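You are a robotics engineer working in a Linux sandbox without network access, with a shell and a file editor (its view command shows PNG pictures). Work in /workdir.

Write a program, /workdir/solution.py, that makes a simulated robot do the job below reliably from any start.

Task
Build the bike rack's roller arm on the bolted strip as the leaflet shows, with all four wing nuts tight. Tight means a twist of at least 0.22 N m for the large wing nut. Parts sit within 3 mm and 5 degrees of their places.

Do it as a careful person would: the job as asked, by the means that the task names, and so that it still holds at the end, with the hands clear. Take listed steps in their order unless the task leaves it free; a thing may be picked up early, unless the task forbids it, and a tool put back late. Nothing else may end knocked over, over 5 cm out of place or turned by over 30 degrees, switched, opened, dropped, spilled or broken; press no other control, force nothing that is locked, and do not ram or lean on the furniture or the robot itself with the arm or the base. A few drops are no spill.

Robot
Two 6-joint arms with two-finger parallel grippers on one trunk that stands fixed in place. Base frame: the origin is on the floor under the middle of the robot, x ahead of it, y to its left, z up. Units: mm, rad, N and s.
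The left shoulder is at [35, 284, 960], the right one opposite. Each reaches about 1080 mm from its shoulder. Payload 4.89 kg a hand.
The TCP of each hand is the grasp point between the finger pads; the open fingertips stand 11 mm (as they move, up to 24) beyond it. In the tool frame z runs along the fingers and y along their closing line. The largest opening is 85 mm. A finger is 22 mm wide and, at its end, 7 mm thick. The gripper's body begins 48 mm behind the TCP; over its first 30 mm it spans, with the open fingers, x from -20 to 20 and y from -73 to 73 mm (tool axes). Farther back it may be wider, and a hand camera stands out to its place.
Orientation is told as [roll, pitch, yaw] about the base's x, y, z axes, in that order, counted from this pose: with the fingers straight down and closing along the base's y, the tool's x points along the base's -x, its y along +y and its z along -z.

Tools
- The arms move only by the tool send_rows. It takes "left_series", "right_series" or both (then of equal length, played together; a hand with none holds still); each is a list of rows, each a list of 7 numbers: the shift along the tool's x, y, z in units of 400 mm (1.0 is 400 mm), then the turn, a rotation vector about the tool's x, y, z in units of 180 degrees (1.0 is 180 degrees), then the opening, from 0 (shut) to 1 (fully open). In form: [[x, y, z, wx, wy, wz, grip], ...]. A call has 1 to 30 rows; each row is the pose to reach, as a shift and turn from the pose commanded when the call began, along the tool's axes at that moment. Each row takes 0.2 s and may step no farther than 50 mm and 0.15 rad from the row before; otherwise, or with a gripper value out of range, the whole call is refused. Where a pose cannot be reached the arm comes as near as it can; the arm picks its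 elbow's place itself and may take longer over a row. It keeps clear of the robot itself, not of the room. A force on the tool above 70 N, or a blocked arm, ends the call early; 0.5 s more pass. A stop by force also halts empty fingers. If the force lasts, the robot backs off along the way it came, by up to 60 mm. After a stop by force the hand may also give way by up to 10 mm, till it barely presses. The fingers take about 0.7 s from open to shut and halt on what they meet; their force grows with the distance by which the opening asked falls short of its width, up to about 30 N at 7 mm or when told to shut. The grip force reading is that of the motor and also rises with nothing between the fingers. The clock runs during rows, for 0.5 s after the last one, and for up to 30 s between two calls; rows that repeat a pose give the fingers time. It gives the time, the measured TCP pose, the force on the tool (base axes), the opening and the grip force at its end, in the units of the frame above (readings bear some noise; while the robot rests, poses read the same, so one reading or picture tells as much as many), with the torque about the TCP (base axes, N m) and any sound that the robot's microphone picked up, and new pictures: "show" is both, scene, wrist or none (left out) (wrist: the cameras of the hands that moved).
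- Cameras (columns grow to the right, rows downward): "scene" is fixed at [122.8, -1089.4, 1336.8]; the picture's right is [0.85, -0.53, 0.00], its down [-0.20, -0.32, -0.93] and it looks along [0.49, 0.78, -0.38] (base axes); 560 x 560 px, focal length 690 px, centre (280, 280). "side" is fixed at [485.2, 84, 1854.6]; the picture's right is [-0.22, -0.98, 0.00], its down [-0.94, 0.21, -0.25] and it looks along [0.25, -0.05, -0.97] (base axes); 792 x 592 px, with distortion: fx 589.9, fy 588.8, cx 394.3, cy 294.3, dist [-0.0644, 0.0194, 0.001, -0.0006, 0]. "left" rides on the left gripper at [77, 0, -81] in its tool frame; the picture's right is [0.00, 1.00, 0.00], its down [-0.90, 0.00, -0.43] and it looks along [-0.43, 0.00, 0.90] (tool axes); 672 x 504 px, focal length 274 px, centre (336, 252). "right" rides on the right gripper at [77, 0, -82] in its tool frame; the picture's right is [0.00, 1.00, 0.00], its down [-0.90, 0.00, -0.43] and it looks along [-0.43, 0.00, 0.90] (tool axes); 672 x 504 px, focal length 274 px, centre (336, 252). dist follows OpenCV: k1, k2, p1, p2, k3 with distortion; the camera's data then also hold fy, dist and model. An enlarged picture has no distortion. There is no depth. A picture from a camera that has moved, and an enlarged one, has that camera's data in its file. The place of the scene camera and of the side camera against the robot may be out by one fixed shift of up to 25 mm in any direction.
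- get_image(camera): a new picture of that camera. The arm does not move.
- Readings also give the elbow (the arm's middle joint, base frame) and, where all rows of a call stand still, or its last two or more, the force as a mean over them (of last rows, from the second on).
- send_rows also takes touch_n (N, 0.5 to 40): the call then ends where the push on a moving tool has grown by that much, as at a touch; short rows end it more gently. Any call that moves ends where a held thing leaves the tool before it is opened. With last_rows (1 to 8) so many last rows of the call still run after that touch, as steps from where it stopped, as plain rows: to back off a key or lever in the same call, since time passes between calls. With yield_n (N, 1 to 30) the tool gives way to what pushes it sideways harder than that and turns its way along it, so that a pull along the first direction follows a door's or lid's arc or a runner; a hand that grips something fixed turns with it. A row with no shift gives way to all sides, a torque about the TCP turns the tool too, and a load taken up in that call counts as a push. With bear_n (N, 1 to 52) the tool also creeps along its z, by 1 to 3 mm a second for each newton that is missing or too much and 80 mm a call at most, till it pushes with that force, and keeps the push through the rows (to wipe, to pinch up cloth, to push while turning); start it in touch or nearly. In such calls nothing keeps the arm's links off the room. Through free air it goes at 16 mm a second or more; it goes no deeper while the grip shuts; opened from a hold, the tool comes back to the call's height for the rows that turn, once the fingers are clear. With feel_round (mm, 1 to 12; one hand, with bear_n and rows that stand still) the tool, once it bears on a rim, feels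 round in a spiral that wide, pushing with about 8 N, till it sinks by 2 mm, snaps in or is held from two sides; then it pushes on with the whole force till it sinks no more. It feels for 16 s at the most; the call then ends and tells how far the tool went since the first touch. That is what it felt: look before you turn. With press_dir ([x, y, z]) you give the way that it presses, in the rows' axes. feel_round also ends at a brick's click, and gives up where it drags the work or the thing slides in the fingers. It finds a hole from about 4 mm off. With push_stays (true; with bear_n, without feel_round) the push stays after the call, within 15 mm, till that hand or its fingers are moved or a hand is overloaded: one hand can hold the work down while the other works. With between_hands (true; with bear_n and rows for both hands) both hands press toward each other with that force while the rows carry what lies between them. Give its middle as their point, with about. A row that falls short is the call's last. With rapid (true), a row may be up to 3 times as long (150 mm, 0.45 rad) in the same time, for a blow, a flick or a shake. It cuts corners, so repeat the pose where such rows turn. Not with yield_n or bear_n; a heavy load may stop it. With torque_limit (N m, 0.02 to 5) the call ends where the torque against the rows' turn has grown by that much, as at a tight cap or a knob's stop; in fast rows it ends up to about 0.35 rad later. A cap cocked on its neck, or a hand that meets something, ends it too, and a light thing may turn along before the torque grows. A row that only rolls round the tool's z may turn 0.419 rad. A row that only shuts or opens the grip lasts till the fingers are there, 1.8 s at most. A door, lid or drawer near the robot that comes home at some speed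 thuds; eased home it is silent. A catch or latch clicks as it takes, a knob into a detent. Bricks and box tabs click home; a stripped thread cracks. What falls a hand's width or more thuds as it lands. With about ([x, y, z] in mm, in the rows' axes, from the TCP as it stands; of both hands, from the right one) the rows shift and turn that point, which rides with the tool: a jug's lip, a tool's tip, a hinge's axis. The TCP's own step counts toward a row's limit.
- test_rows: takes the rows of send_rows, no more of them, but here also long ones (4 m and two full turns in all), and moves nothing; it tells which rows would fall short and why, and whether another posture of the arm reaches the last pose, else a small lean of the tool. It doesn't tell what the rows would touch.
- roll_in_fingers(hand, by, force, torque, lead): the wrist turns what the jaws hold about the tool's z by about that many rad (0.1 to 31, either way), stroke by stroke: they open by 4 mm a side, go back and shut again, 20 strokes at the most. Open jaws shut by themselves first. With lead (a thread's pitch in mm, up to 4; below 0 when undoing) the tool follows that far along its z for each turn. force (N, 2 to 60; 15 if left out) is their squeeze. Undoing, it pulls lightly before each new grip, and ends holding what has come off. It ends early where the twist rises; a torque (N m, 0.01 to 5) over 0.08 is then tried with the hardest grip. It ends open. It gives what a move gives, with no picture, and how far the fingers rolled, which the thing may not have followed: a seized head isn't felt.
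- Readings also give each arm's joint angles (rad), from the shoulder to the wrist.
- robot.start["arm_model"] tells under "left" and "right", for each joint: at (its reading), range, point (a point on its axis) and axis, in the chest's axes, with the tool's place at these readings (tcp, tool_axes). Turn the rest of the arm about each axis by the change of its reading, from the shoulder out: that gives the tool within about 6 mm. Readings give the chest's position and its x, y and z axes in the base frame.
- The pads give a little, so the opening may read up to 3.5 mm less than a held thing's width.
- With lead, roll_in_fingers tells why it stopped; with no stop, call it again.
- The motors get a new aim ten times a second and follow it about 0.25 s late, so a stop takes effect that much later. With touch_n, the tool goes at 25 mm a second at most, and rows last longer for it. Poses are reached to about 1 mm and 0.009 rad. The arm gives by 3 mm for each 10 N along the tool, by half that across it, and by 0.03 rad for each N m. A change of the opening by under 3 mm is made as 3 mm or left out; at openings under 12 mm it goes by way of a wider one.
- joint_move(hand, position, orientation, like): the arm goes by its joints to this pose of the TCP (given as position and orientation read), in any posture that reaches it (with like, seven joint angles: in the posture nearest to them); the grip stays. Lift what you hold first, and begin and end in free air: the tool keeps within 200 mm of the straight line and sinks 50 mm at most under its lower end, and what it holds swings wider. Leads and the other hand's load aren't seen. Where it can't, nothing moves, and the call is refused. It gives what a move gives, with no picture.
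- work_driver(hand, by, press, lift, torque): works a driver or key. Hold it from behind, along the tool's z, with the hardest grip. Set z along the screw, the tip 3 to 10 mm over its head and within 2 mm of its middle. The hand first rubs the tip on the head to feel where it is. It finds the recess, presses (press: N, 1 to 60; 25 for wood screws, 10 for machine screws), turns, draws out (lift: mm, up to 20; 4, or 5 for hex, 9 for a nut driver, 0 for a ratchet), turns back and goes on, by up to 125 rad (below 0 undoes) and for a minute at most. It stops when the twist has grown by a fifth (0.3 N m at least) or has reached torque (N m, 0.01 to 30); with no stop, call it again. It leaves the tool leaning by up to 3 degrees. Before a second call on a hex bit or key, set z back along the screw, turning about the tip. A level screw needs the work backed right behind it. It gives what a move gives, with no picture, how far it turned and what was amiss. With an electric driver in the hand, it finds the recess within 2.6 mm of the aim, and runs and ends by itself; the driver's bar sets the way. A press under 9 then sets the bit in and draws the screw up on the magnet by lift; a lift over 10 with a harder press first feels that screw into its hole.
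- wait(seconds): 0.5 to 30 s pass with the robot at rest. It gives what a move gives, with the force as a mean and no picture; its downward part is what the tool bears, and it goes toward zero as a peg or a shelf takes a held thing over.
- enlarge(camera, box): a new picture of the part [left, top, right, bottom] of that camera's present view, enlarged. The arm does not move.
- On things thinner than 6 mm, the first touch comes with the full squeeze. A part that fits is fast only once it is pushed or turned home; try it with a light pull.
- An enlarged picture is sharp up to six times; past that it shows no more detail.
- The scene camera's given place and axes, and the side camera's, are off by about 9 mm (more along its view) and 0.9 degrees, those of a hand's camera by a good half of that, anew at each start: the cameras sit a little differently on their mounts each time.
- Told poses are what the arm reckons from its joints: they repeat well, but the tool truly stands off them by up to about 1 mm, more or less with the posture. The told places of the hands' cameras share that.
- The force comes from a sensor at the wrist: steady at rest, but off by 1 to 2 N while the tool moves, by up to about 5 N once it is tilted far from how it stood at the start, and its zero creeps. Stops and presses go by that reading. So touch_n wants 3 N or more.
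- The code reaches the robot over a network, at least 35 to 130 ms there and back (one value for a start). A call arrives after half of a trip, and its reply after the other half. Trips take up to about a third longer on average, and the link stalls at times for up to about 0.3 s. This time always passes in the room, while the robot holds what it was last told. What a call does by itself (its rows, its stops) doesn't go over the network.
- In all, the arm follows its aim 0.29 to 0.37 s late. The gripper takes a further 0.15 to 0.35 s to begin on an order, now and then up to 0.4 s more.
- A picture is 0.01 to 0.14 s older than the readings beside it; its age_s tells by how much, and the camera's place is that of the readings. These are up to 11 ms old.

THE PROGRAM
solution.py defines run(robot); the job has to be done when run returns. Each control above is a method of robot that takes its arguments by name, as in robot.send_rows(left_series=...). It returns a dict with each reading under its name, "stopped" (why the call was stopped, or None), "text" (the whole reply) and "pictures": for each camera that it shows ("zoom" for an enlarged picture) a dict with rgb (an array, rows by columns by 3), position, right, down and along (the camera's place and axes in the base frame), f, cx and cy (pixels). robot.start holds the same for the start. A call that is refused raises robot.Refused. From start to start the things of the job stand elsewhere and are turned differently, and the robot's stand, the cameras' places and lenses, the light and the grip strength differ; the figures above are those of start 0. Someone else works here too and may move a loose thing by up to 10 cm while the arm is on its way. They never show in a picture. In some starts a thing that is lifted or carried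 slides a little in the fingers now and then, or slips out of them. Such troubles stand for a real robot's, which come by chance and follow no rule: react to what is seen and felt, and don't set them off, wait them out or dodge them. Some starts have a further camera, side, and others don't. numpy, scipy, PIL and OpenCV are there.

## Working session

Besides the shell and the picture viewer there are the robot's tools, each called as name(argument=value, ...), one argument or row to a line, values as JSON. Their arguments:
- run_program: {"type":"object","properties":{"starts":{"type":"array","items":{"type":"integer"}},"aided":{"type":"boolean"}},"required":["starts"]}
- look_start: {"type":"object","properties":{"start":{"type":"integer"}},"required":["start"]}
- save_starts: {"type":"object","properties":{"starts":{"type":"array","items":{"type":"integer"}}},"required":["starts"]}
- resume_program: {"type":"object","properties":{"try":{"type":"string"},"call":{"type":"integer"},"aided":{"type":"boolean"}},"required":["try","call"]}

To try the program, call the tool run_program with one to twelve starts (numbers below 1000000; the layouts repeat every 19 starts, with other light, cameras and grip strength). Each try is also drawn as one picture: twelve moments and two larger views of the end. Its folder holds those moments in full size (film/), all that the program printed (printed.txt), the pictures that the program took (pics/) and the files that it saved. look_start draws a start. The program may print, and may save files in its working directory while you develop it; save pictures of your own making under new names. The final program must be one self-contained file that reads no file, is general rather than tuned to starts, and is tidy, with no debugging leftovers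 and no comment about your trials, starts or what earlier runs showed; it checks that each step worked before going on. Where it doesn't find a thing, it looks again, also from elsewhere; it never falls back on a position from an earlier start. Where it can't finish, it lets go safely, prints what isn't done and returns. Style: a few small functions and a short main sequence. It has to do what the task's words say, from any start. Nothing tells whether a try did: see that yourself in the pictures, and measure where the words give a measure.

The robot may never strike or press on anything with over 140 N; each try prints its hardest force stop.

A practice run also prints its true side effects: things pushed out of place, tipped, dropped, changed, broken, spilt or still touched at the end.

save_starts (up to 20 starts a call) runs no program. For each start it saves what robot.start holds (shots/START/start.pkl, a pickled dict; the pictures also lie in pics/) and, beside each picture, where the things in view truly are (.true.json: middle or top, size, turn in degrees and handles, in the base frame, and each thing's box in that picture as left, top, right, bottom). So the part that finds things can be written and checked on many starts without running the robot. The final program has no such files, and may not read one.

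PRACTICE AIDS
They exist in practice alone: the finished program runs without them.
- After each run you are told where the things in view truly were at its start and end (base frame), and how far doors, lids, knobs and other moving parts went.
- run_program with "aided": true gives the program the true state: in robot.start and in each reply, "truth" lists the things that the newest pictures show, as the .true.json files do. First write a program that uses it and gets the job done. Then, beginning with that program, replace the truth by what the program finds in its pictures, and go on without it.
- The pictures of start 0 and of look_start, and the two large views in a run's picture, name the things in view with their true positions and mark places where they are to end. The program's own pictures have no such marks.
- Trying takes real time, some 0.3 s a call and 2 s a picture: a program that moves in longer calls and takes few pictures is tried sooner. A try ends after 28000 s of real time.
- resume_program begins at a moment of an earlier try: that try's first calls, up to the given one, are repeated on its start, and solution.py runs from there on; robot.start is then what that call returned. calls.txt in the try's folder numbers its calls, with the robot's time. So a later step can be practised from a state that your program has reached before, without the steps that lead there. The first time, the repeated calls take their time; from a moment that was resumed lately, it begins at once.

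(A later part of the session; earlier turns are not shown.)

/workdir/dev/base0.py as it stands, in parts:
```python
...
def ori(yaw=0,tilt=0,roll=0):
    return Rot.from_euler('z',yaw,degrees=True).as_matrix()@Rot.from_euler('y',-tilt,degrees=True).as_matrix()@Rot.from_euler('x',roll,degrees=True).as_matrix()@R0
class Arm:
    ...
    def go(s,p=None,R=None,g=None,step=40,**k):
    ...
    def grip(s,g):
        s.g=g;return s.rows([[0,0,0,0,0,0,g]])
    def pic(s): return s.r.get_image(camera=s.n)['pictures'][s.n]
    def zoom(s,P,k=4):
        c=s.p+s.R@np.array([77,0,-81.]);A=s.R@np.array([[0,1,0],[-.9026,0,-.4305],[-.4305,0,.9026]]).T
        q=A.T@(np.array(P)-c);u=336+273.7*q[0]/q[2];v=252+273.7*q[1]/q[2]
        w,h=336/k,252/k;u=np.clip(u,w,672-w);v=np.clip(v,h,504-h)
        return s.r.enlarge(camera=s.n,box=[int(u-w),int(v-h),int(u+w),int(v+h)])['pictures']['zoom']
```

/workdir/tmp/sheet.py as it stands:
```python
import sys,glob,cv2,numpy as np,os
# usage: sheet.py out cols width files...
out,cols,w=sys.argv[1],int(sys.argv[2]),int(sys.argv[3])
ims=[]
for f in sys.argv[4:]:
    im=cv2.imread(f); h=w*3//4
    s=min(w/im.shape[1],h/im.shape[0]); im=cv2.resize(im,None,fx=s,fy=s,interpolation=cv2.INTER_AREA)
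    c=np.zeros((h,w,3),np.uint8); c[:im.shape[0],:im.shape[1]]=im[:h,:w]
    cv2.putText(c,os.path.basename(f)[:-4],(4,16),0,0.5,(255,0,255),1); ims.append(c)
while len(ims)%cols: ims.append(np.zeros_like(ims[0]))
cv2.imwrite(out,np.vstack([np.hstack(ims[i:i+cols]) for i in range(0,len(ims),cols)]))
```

View /workdir/tmp/s1.png

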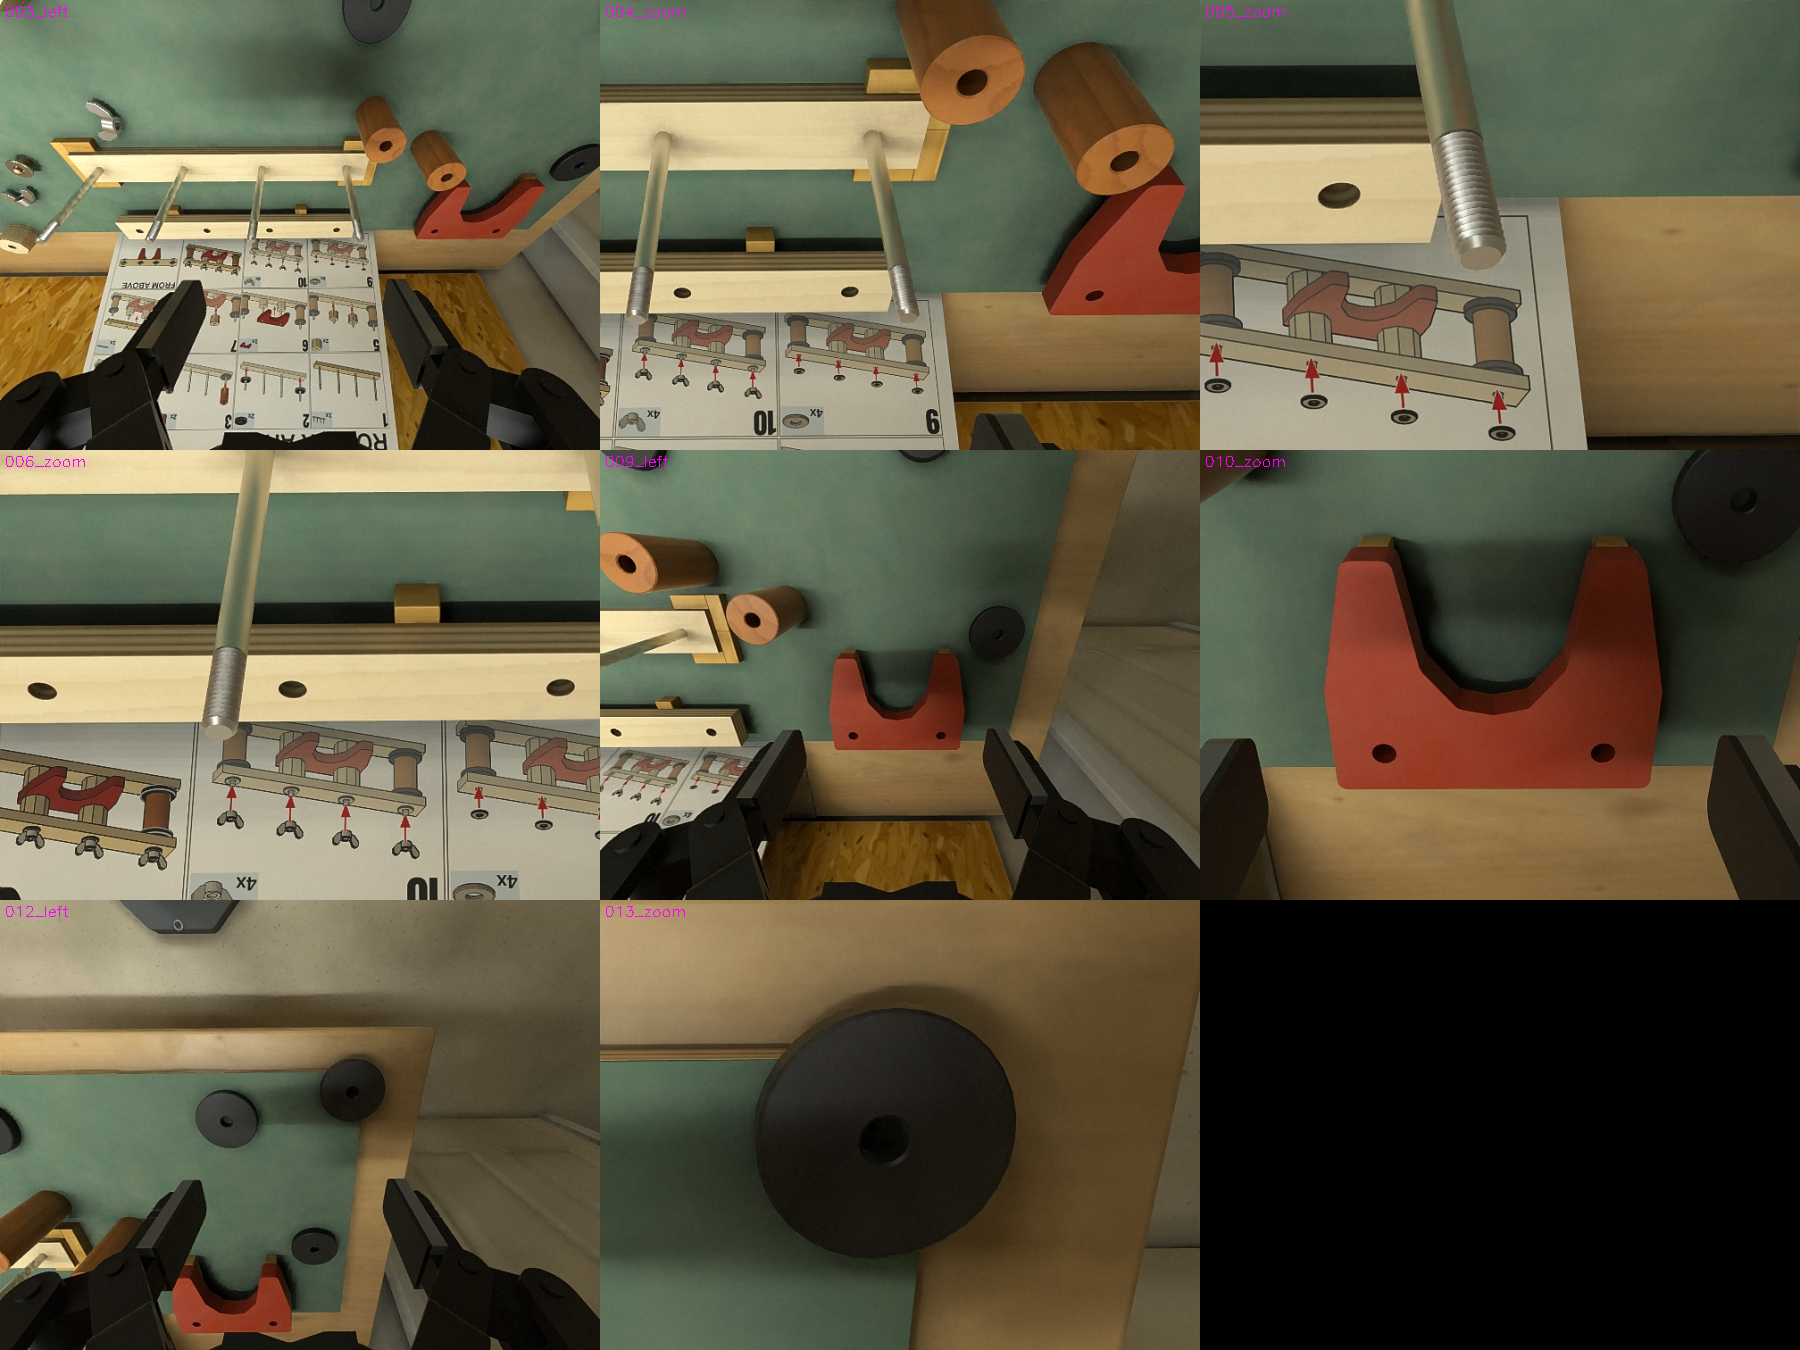

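View /workdir/tmp/s2.png

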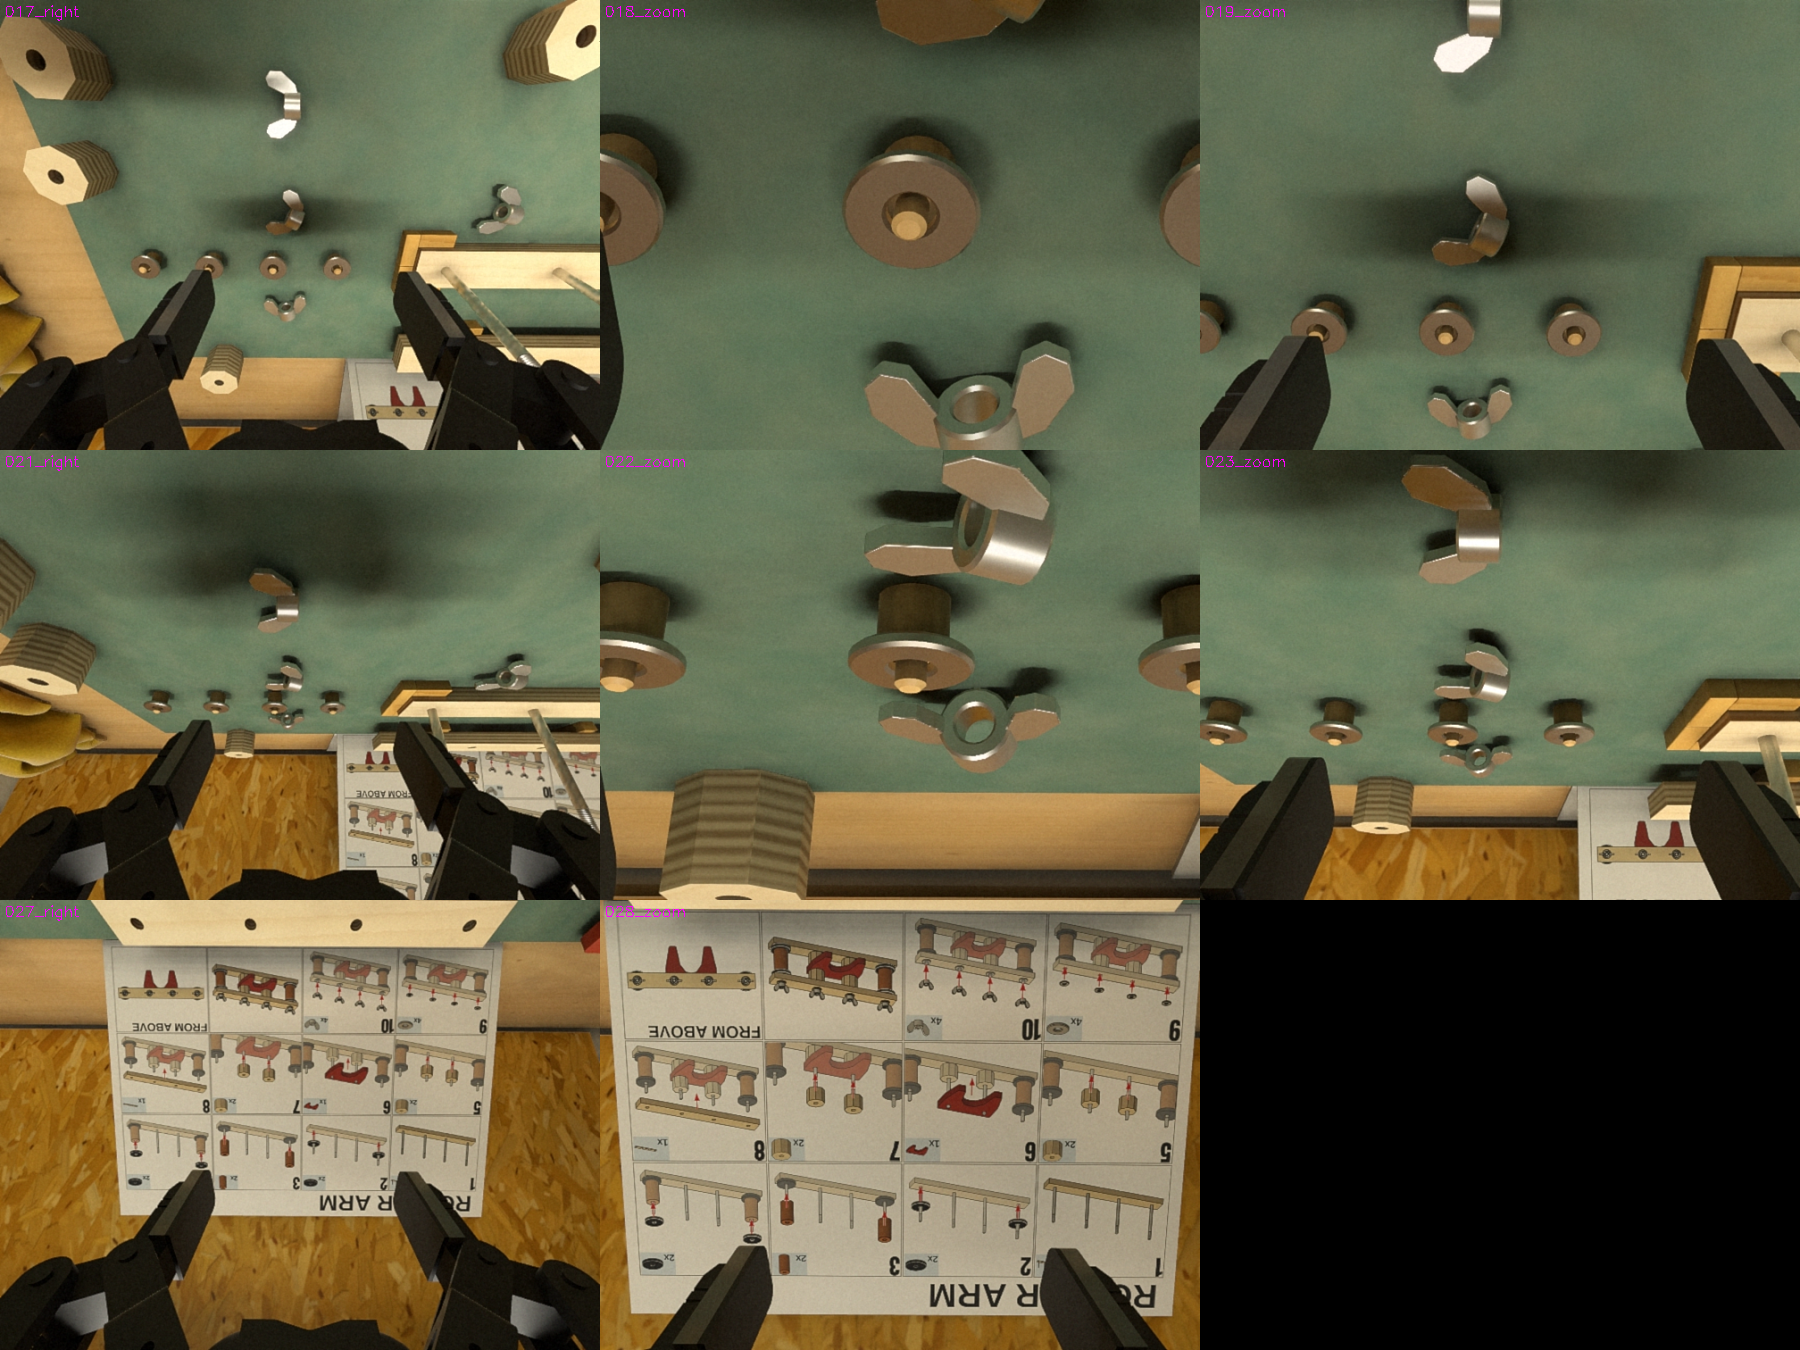

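```bash
cd /workdir; python3 -c "
import cv2,scipy,numpy; print(cv2.__version__,scipy.__version__,numpy.__version__, hasattr(cv2,'SIFT_create'))"; pip list 2>/dev/null | head -30
cat dev/base0.py > solution.py; cat >> solution.py <<'E'
def look_at(A,P,yaw,tilt,dist,roll=0):
    R=ori(yaw,tilt,roll); al=R@np.array([-.4305,0,.9026]); dn=R@np.array([-.9026,0,-.4305])
    d=al-0.2*dn; d/=np.linalg.norm(d)
    c=np.array(P)-dist*d
    return A.go(c-R@np.array([77,0,-81.]),R)
def run(robot):
    L=Arm(robot,'left');Rr=Arm(robot,'right')
    Rr.go([450,-450,1050])
    for A,P,home in ((L,[700,0,790],[450,450,1050]),(Rr,[700,-150,790],[450,-450,1050])):
        for yaw,tilt,dist,roll in [(0,0,330,0),(0,25,330,0),(0,-15,300,0),(-70,0,300,0),(-130,-10,300,0),(0,0,260,20),(70,0,300,0),(130,-10,300,0),(0,0,260,-20)]:
            look_at(A,P,yaw,tilt,dist,roll); A.pic(); A.zoom(P,2)
        A.go([560,P[1],1000],ori())
        for g in (1,0.5,0):
            A.grip(g); A.zoom(A.p,2); print(A.w)
        A.grip(1)
        A.go(home,ori())
    Rr.go([600,-330,950],ori())
    for P in ([545,-345,760],[620,-335,760]):
        for yaw,tilt in [(0,-14),(0,20),(-90,10),(-170,10),(0,0),(90,10)]:
            look_at(Rr,P,yaw,tilt,190); Rr.zoom(P,5)
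        Rr.go([600,-330,950],ori(0))
    r=robot.test_rows(right_series=[[-1,0,0,0,0,0,1]]); print(r['text'], r.keys())
E
```

```text
4.12.0 1.16.1 2.3.5 True
```

run_program(
  starts=[5],
)

```text
start 5: the program ran to its end; ended at 135 s after 101 calls; force stops 0; side effects: none; picture: runs/004_start5/film.png
truly, at the start (base frame, mm): tyre flange middle [499.0, 384.0, 756.0], turned 123.0 degrees; tyre flange middle [528.0, 81.0, 756.0], turned -171.0 degrees; oiled roller middle [649.0, 167.0, 782.0], turned 37.0 degrees; tyre flange middle [674.0, 358.0, 756.0], turned -166.0 degrees; tyre flange middle [523.0, 284.0, 756.0], turned 11.0 degrees; oiled roller middle [614.0, 98.0, 782.0], turned 26.0 degrees; short spacer middle [510.0, -184.0, 767.0], turned -59.0 degrees; short spacer middle [801.0, -414.0, 767.0], turned -45.0 degrees; short spacer middle [523.0, -476.0, 767.0], turned 87.0 degrees; short spacer middle [587.0, -492.0, 767.0], turned 56.0 degrees; tyre fork middle [742.0, 265.0, 771.0], turned -90.0 degrees; cover strip middle [770.0, -65.0, 771.0], turned -90.0 degrees; wide washer middle [670.0, -300.0, 765.0], turned -90.0 degrees; wide washer middle [670.0, -355.0, 765.0], turned -90.0 degrees; wide washer middle [670.0, -410.0, 765.0], turned -90.0 degrees; wide washer middle [670.0, -465.0, 765.0], turned -90.0 degrees
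truly, at the end (base frame, mm): tyre flange middle [499.0, 384.0, 756.0], turned 123.0 degrees; tyre flange middle [528.0, 81.0, 756.0], turned -171.0 degrees; oiled roller middle [649.0, 167.0, 782.0], turned 37.0 degrees; tyre flange middle [674.0, 358.0, 756.0], turned -166.0 degrees; tyre flange middle [523.0, 284.0, 756.0], turned 11.0 degrees; oiled roller middle [614.0, 98.0, 782.0], turned 26.0 degrees; short spacer middle [510.0, -184.0, 767.0], turned -59.0 degrees; short spacer middle [801.0, -414.0, 767.0], turned -45.0 degrees; short spacer middle [523.0, -476.0, 767.0], turned 87.0 degrees; short spacer middle [587.0, -492.0, 767.0], turned 56.0 degrees; tyre fork middle [742.0, 265.0, 771.0], turned -90.0 degrees; cover strip middle [770.0, -65.0, 771.0], turned -90.0 degrees; wide washer middle [670.0, -300.0, 765.0], turned -90.0 degrees; wide washer middle [670.0, -355.0, 765.0], turned -90.0 degrees; wide washer middle [670.0, -410.0, 765.0], turned -90.0 degrees; wide washer middle [670.0, -465.0, 765.0], turned -90.0 degrees
85.3
42.5
0.0
85.3
42.5
0.0
right hand would fall short: row 1 (row 1: joint 3 at its end (1 is at the shoulder); short by 50.0 mm and 0.0 rad; no clear posture reaches the last pose from here; it does with the tool turned by [0.0, -0.524, 0.0] rad about the base axes) dict_keys(['stopped', 'text', 'right hand would fall short', 'pictures'])
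```

```bash
cd /workdir; f=($(ls runs/004_start5/pics/*.png | tail -n +5)); echo ${#f[@]}; echo ${f[@]##*/}; python3 tmp/sheet.py tmp/s1.png 4 450 ${f[@]: -12}; python3 tmp/sheet.py tmp/s2.png 3 500 ${f[@]:0:2} ${f[@]:8:1} ${f[@]:18:3}; cat ${f[1]%.png}.json; cat ${f[0]%.png}.json; head -8 runs/004_start5/calls.txt
```

```text
54
003_left.png 004_zoom.png 007_left.png 008_zoom.png 010_left.png 011_zoom.png 014_left.png 015_zoom.png 017_left.png 018_zoom.png 021_left.png 022_zoom.png 024_left.png 025_zoom.png 028_left.png 029_zoom.png 031_left.png 032_zoom.png 036_zoom.png 039_zoom.png 041_zoom.png 046_right.png 047_zoom.png 050_right.png 051_zoom.png 053_right.png 054_zoom.png 057_right.png 058_zoom.png 060_right.png 061_zoom.png 064_right.png 065_zoom.png 067_right.png 068_zoom.png 071_right.png 072_zoom.png 074_right.png 075_zoom.png 079_zoom.png 081_zoom.png 084_zoom.png 090_zoom.png 092_zoom.png 095_zoom.png 097_zoom.png 100_zoom.png 102_zoom.png 106_zoom.png 108_zoom.png 111_zoom.png 113_zoom.png 116_zoom.png 118_zoom.png
{"position": [618.0, -1.0, 1109.8], "right": [-0.0001, 1.0, -0.0008], "down": [0.9028, 0.0004, 0.43], "along": [0.43, -0.0006, -0.9028], "f": 547.4, "cx": 336.0, "cy": 362.0, "age_s": 0.036}{"position": [618.1, -1.1, 1109.8], "right": [-0.0, 1.0, -0.0005], "down": [0.9029, 0.0002, 0.4298], "along": [0.4298, -0.0003, -0.9029], "f": 273.7, "cx": 336.0, "cy": 252.0, "age_s": 0.039}1 2.0 s send_rows
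2 4.4 s send_rows
3 4.5 s get_image
4 4.7 s enlarge
5 6.5 s send_rows
6 6.6 s get_image
7 6.7 s enlarge
8 9.1 s send_rows
```

View /workdir/tmp/s1.png

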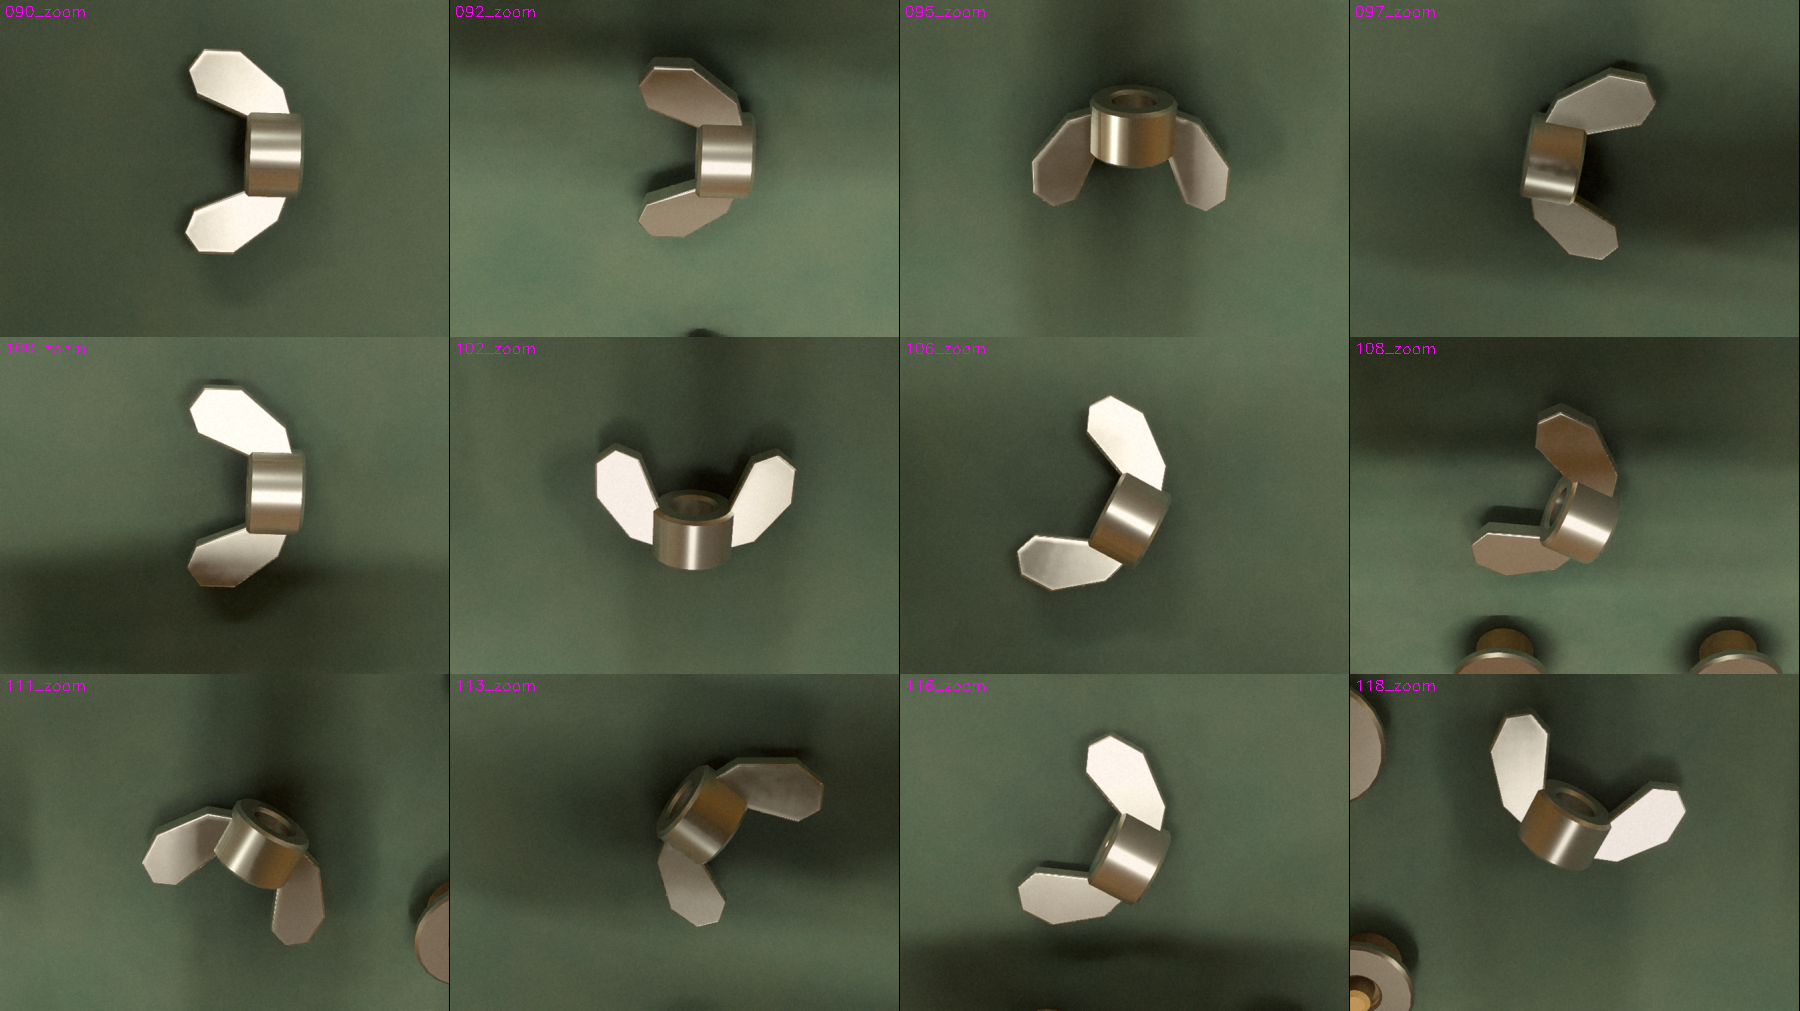

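View /workdir/tmp/s2.png

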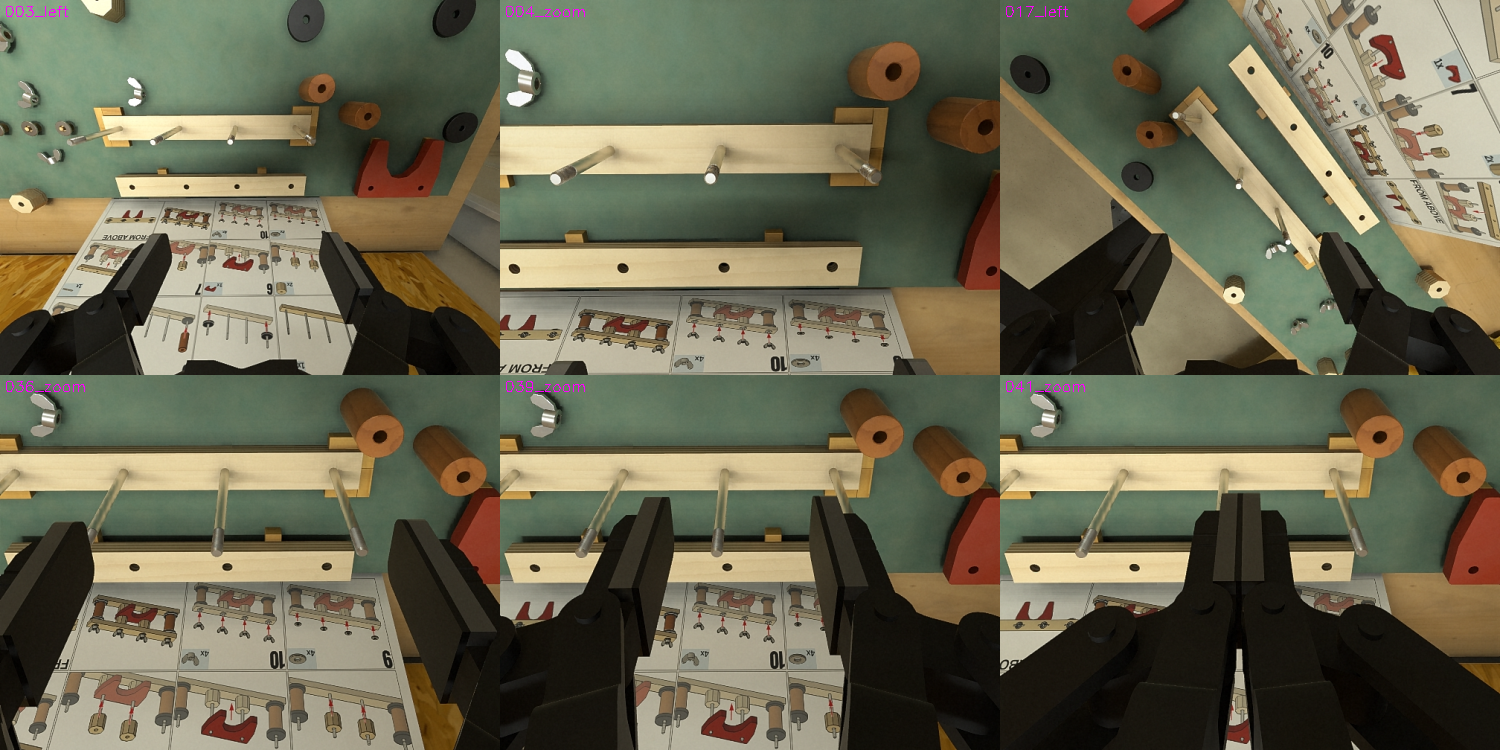

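```bash
cd /workdir; cat > dev/ba.py <<'E'
import numpy as np, cv2, json, glob, sys, itertools
from scipy.optimize import least_squares
from scipy.spatial.transform import Rotation as Rot
def load(f):
    p=json.load(open(f[:-4]+'.json')); p['rgb']=cv2.imread(f)[:,:,::-1].copy(); return p
def axes(p):
    A=np.array([p['right'],p['down'],p['along']]).T; U,_,V=np.linalg.svd(A); return U@V
def cam(p,x):
    A=axes(p); return np.array(p['position'])+A@x[:3], A@Rot.from_rotvec(x[3:6]).as_matrix()
def feats(p):
    g=cv2.cvtColor(p['rgb'],cv2.COLOR_RGB2GRAY)
    k,d=cv2.SIFT_create(3000,contrastThreshold=0.02,enable_precise_upscale=True).detectAndCompute(g,None)
    uv=np.array([a.pt for a in k]); return np.c_[(uv+0.5-[p['cx'],p['cy']])/p['f'],np.ones(len(uv))],d
def calib(P,verbose=True):
    F=[feats(p) for p in P]; M=[]
    for i,j in itertools.combinations(range(len(P)),2):
        if np.linalg.norm(np.array(P[i]['position'])-P[j]['position'])<40: continue
        m=cv2.BFMatcher().knnMatch(F[i][1],F[j][1],k=2)
        M+=[(i,j,F[i][0][a.queryIdx],F[j][0][a.trainIdx]) for a,b in m if a.distance<0.75*b.distance]
    I=np.array([m[0] for m in M]);J=np.array([m[1] for m in M]);a=np.array([m[2] for m in M]);b=np.array([m[3] for m in M])
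    def res(x,dep=False):
        C=[cam(p,x) for p in P]; O=np.array([c[0] for c in C]);A=np.array([c[1] for c in C])
        da=np.einsum('nij,nj->ni',A[I],a);db=np.einsum('nij,nj->ni',A[J],b);n=np.cross(da,db);nn=np.linalg.norm(n,axis=1);t=O[J]-O[I]
        s=np.einsum('ni,ni->n',np.cross(t,db),n)/nn**2
        if dep: return O[I]+s[:,None]*da
        return np.einsum('ni,ni->n',t,n)/nn
    X=res(np.zeros(6),True); ok=(abs(res(np.zeros(6)))<20)&(X[:,2]>700)&(X[:,2]<1000)&(X[:,0]>450)
    I,J,a,b=I[ok],J[ok],a[ok],b[ok]
    x=np.zeros(6)
    for s in (3,1,0.3):
        r=least_squares(res,x,loss='cauchy',f_scale=s,x_scale=[1,1,1,.003,.003,.003]);x=r.x
    e=res(x)
    if verbose: print(len(e),'med',np.median(abs(e)).round(3),'x',x[:3].round(2),np.degrees(x[3:]).round(3))
    return x
if __name__=='__main__':
    fs=sorted(glob.glob('runs/004_start5/pics/*.png'))[4:]
    for off in (0,21):
        P=[load(f) for f in fs[off:off+18]]
        x=calib(P); calib(P[0::2]); calib(P[1::2]); calib([P[k] for k in (0,2,6,12)]); calib([P[k] for k in (1,3,7,13)]); calib([P[k] for k in (2,4,8,14,10)])
        np.save(f'tmp/cal5_{off}.npy',x)
E
time python3 dev/ba.py
```

```text
5981 med 0.288 x [ 2.32 -2.13  1.93] [0.412 0.183 0.367]
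2454 med 0.268 x [ 2.26 -2.11  1.52] [0.409 0.203 0.319]
1437 med 0.28 x [ 2.5  -2.05  2.97] [0.456 0.13  0.465]
439 med 0.275 x [ 2.47 -1.24 -2.88] [0.37  0.166 0.356]
347 med 0.257 x [ 2.8  -1.69  0.34] [0.455 0.104 0.39 ]
375 med 0.254 x [ 2.25 -2.15  2.95] [0.443 0.229 0.18 ]
10019 med 0.295 x [-3.22  1.34  3.3 ] [ 0.059  0.287 -0.604]
4023 med 0.286 x [-3.17  1.25  3.08] [ 0.038  0.276 -0.601]
2593 med 0.269 x [-3.47  1.5   3.84] [ 0.105  0.35  -0.677]
768 med 0.313 x [-3.41  1.09  4.12] [ 0.055  0.282 -0.465]
705 med 0.244 x [-3.31  1.21  4.73] [ 0.103  0.264 -0.446]
606 med 0.33 x [-3.02  1.45  1.83] [ 0.021  0.234 -0.468]
real	0m11.162s
user	0m17.379s
sys	0m0.616s
```

```bash
cd /workdir; cat > dev/ba2.py <<'E'
import sys; sys.path.insert(0,'dev')
from ba import *
fs=sorted(glob.glob('runs/004_start5/pics/*.png'))[4:]
for off in (0,21):
  for sub in (0,1):
    P=[load(f) for f in fs[off:off+18]][sub::2]
    F=[feats(p) for p in P]; M=[]
    for i,j in itertools.combinations(range(len(P)),2):
        m=cv2.BFMatcher().knnMatch(F[i][1],F[j][1],k=2)
        M+=[(i,j,F[i][0][a.queryIdx],F[j][0][a.trainIdx]) for a,b in m if a.distance<0.7*b.distance]
    I=np.array([m[0] for m in M]);J=np.array([m[1] for m in M]);a=np.array([m[2] for m in M]);b=np.array([m[3] for m in M])
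    def und(a,k):
        r2=(a[:,:2]**2).sum(1,keepdims=True); return np.c_[a[:,:2]*(1+k[0]+k[1]*r2),a[:,2]]
    def res(x,k=(0,0),per=None):
        C=[cam(p,x+(0 if per is None else per[n])) for n,p in enumerate(P)]; O=np.array([c[0] for c in C]);A=np.array([c[1] for c in C])
        da=np.einsum('nij,nj->ni',A[I],und(a,k));db=np.einsum('nij,nj->ni',A[J],und(b,k));n=np.cross(da,db);nn=np.linalg.norm(n,axis=1);t=O[J]-O[I]
        return np.einsum('ni,ni->n',t,n)/nn
    x0=np.load(f'tmp/cal5_{off}.npy'); ok=abs(res(x0))<2; I,J,a,b=I[ok],J[ok],a[ok],b[ok]
    sc=[1,1,1,.003,.003,.003]
    print(off,sub,'base',np.median(abs(res(x0))).round(3),len(I))
    r=least_squares(lambda x:res(x[:6],x[6:]),np.r_[x0,0,0],loss='cauchy',f_scale=.3,x_scale=sc+[.003,.003]);print(' lens',np.median(abs(r.fun)).round(3),r.x[:3].round(2),np.degrees(r.x[3:6]).round(3),r.x[6:].round(4))
    n=len(P); w=np.tile(np.array([1/.3]*3+[1/.001]*3),n)*0.3
    r=least_squares(lambda x:np.r_[res(x[:6],(0,0),x[6:].reshape(n,6)),x[6:]*w],np.r_[x0,np.zeros(6*n)],loss='cauchy',f_scale=.3,x_scale=sc*(n+1));print(' per',np.median(abs(r.fun)).round(3),r.x[:3].round(2),np.degrees(r.x[3:6]).round(3)); pp=r.x[6:].reshape(n,6); print('  std',pp[:,:3].std(0).round(2),(1000*pp[:,3:].std(0)).round(2))
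E
time python3 dev/ba2.py
```

```text
0 0 base 0.237 2254
 lens 0.237 [ 2.27 -2.16  1.46] [0.402 0.205 0.303] [-0.0008 -0.0002]
 per 0.001 [-6.0000e-02 -5.9060e+01  2.9628e+02] [0.405 0.22  0.214]
  std [ 0.78  4.89 22.76] [0. 0. 0.]
0 1 base 0.21 1178
 lens 0.208 [ 2.48 -2.06  2.59] [0.452 0.135 0.457] [-0.0007 -0.001 ]
 per 0.002 [ 1.6000e-01 -4.8900e+01  2.7166e+02] [0.491 0.162 0.473]
  std [ 3.61  4.54 23.21] [0. 0. 0.]
21 0 base 0.237 3432
 lens 0.233 [-3.08  1.16  2.89] [ 0.02   0.269 -0.63 ] [-0.0012  0.0005]
 per 0.001 [  0.4  -60.36 297.69] [ 0.117  0.216 -0.498]
  std [ 0.97  4.9  22.98] [0. 0. 0.]
21 1 base 0.193 2102
 lens 0.175 [-3.41  1.38  2.98] [ 0.085  0.342 -0.687] [-0.0033  0.0005]
 per 0.001 [  0.49 -60.16 296.88] [ 0.044  0.329 -0.686]
  std [ 0.93  4.87 22.96] [0. 0. 0.]
real	0m10.360s
user	0m17.731s
sys	0m0.637s
```

```bash
cd /workdir; cat > dev/rect.py <<'E'
import sys; sys.path.insert(0,'dev')
from ba import *
def proj(p,x,X):
    o,A=cam(p,x); q=(X-o)@A; return q[...,:2]/q[...,2:]*p['f']+[p['cx'],p['cy']]
def rect(p,x,O,U,V,ur,vr,s):
    u=np.arange(ur[0],ur[1],1/s);v=np.arange(vr[0],vr[1],1/s)
    X=np.array(O)+u[None,:,None]*np.array(U)+v[:,None,None]*np.array(V)
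    m=(proj(p,x,X)-0.5).astype(np.float32)
    im=cv2.remap(p['rgb'][:,:,::-1].copy(),m[...,0],m[...,1],cv2.INTER_CUBIC)
    return im
def grid(im,ur,vr,s,step):
    for a in np.arange(np.ceil(ur[0]/step)*step,ur[1],step):
        c=int((a-ur[0])*s); im[::3,c]=(255,255,0); cv2.putText(im,f'{a:g}',(c+2,12),0,0.4,(0,255,255),1)
    for a in np.arange(np.ceil(vr[0]/step)*step,vr[1],step):
        c=int((a-vr[0])*s); im[c,::3]=(255,255,0); cv2.putText(im,f'{a:g}',(2,c-2),0,0.4,(0,255,255),1)
    return im
if __name__=='__main__':
    xl=np.load('tmp/cal5_0.npy');xr=np.load('tmp/cal5_21.npy')
    p=load('runs/003_start5/pics/010_zoom.png')
    a=grid(rect(p,xl,[742,265,779],[0,1,0],[1,0,0],(-75,75),(-62,62),5),(-75,75),(-62,62),5,10)
    p=load('runs/004_start5/pics/090_zoom.png')
    b=grid(rect(p,xr,[545,-345,760],[0,1,0],[1,0,0],(-22,20),(-28,23.66),12),(-22,20),(-28,23.66),12,5)
    p=load('runs/004_start5/pics/003_left.png')
    c=grid(rect(p,xl,[670,-65,752],[0,1,0],[1,0,0],(-300,536),(-200,200),1.5),(-300,536),(-200,200),1.5,50)
    top=np.hstack([a[:620],b[:620]]); w=min(top.shape[1],c.shape[1])
    cv2.imwrite('tmp/s1.png',np.vstack([top[:,:w],c[:,:w]]))
E
python3 dev/rect.py
```

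```text
(no output)
```

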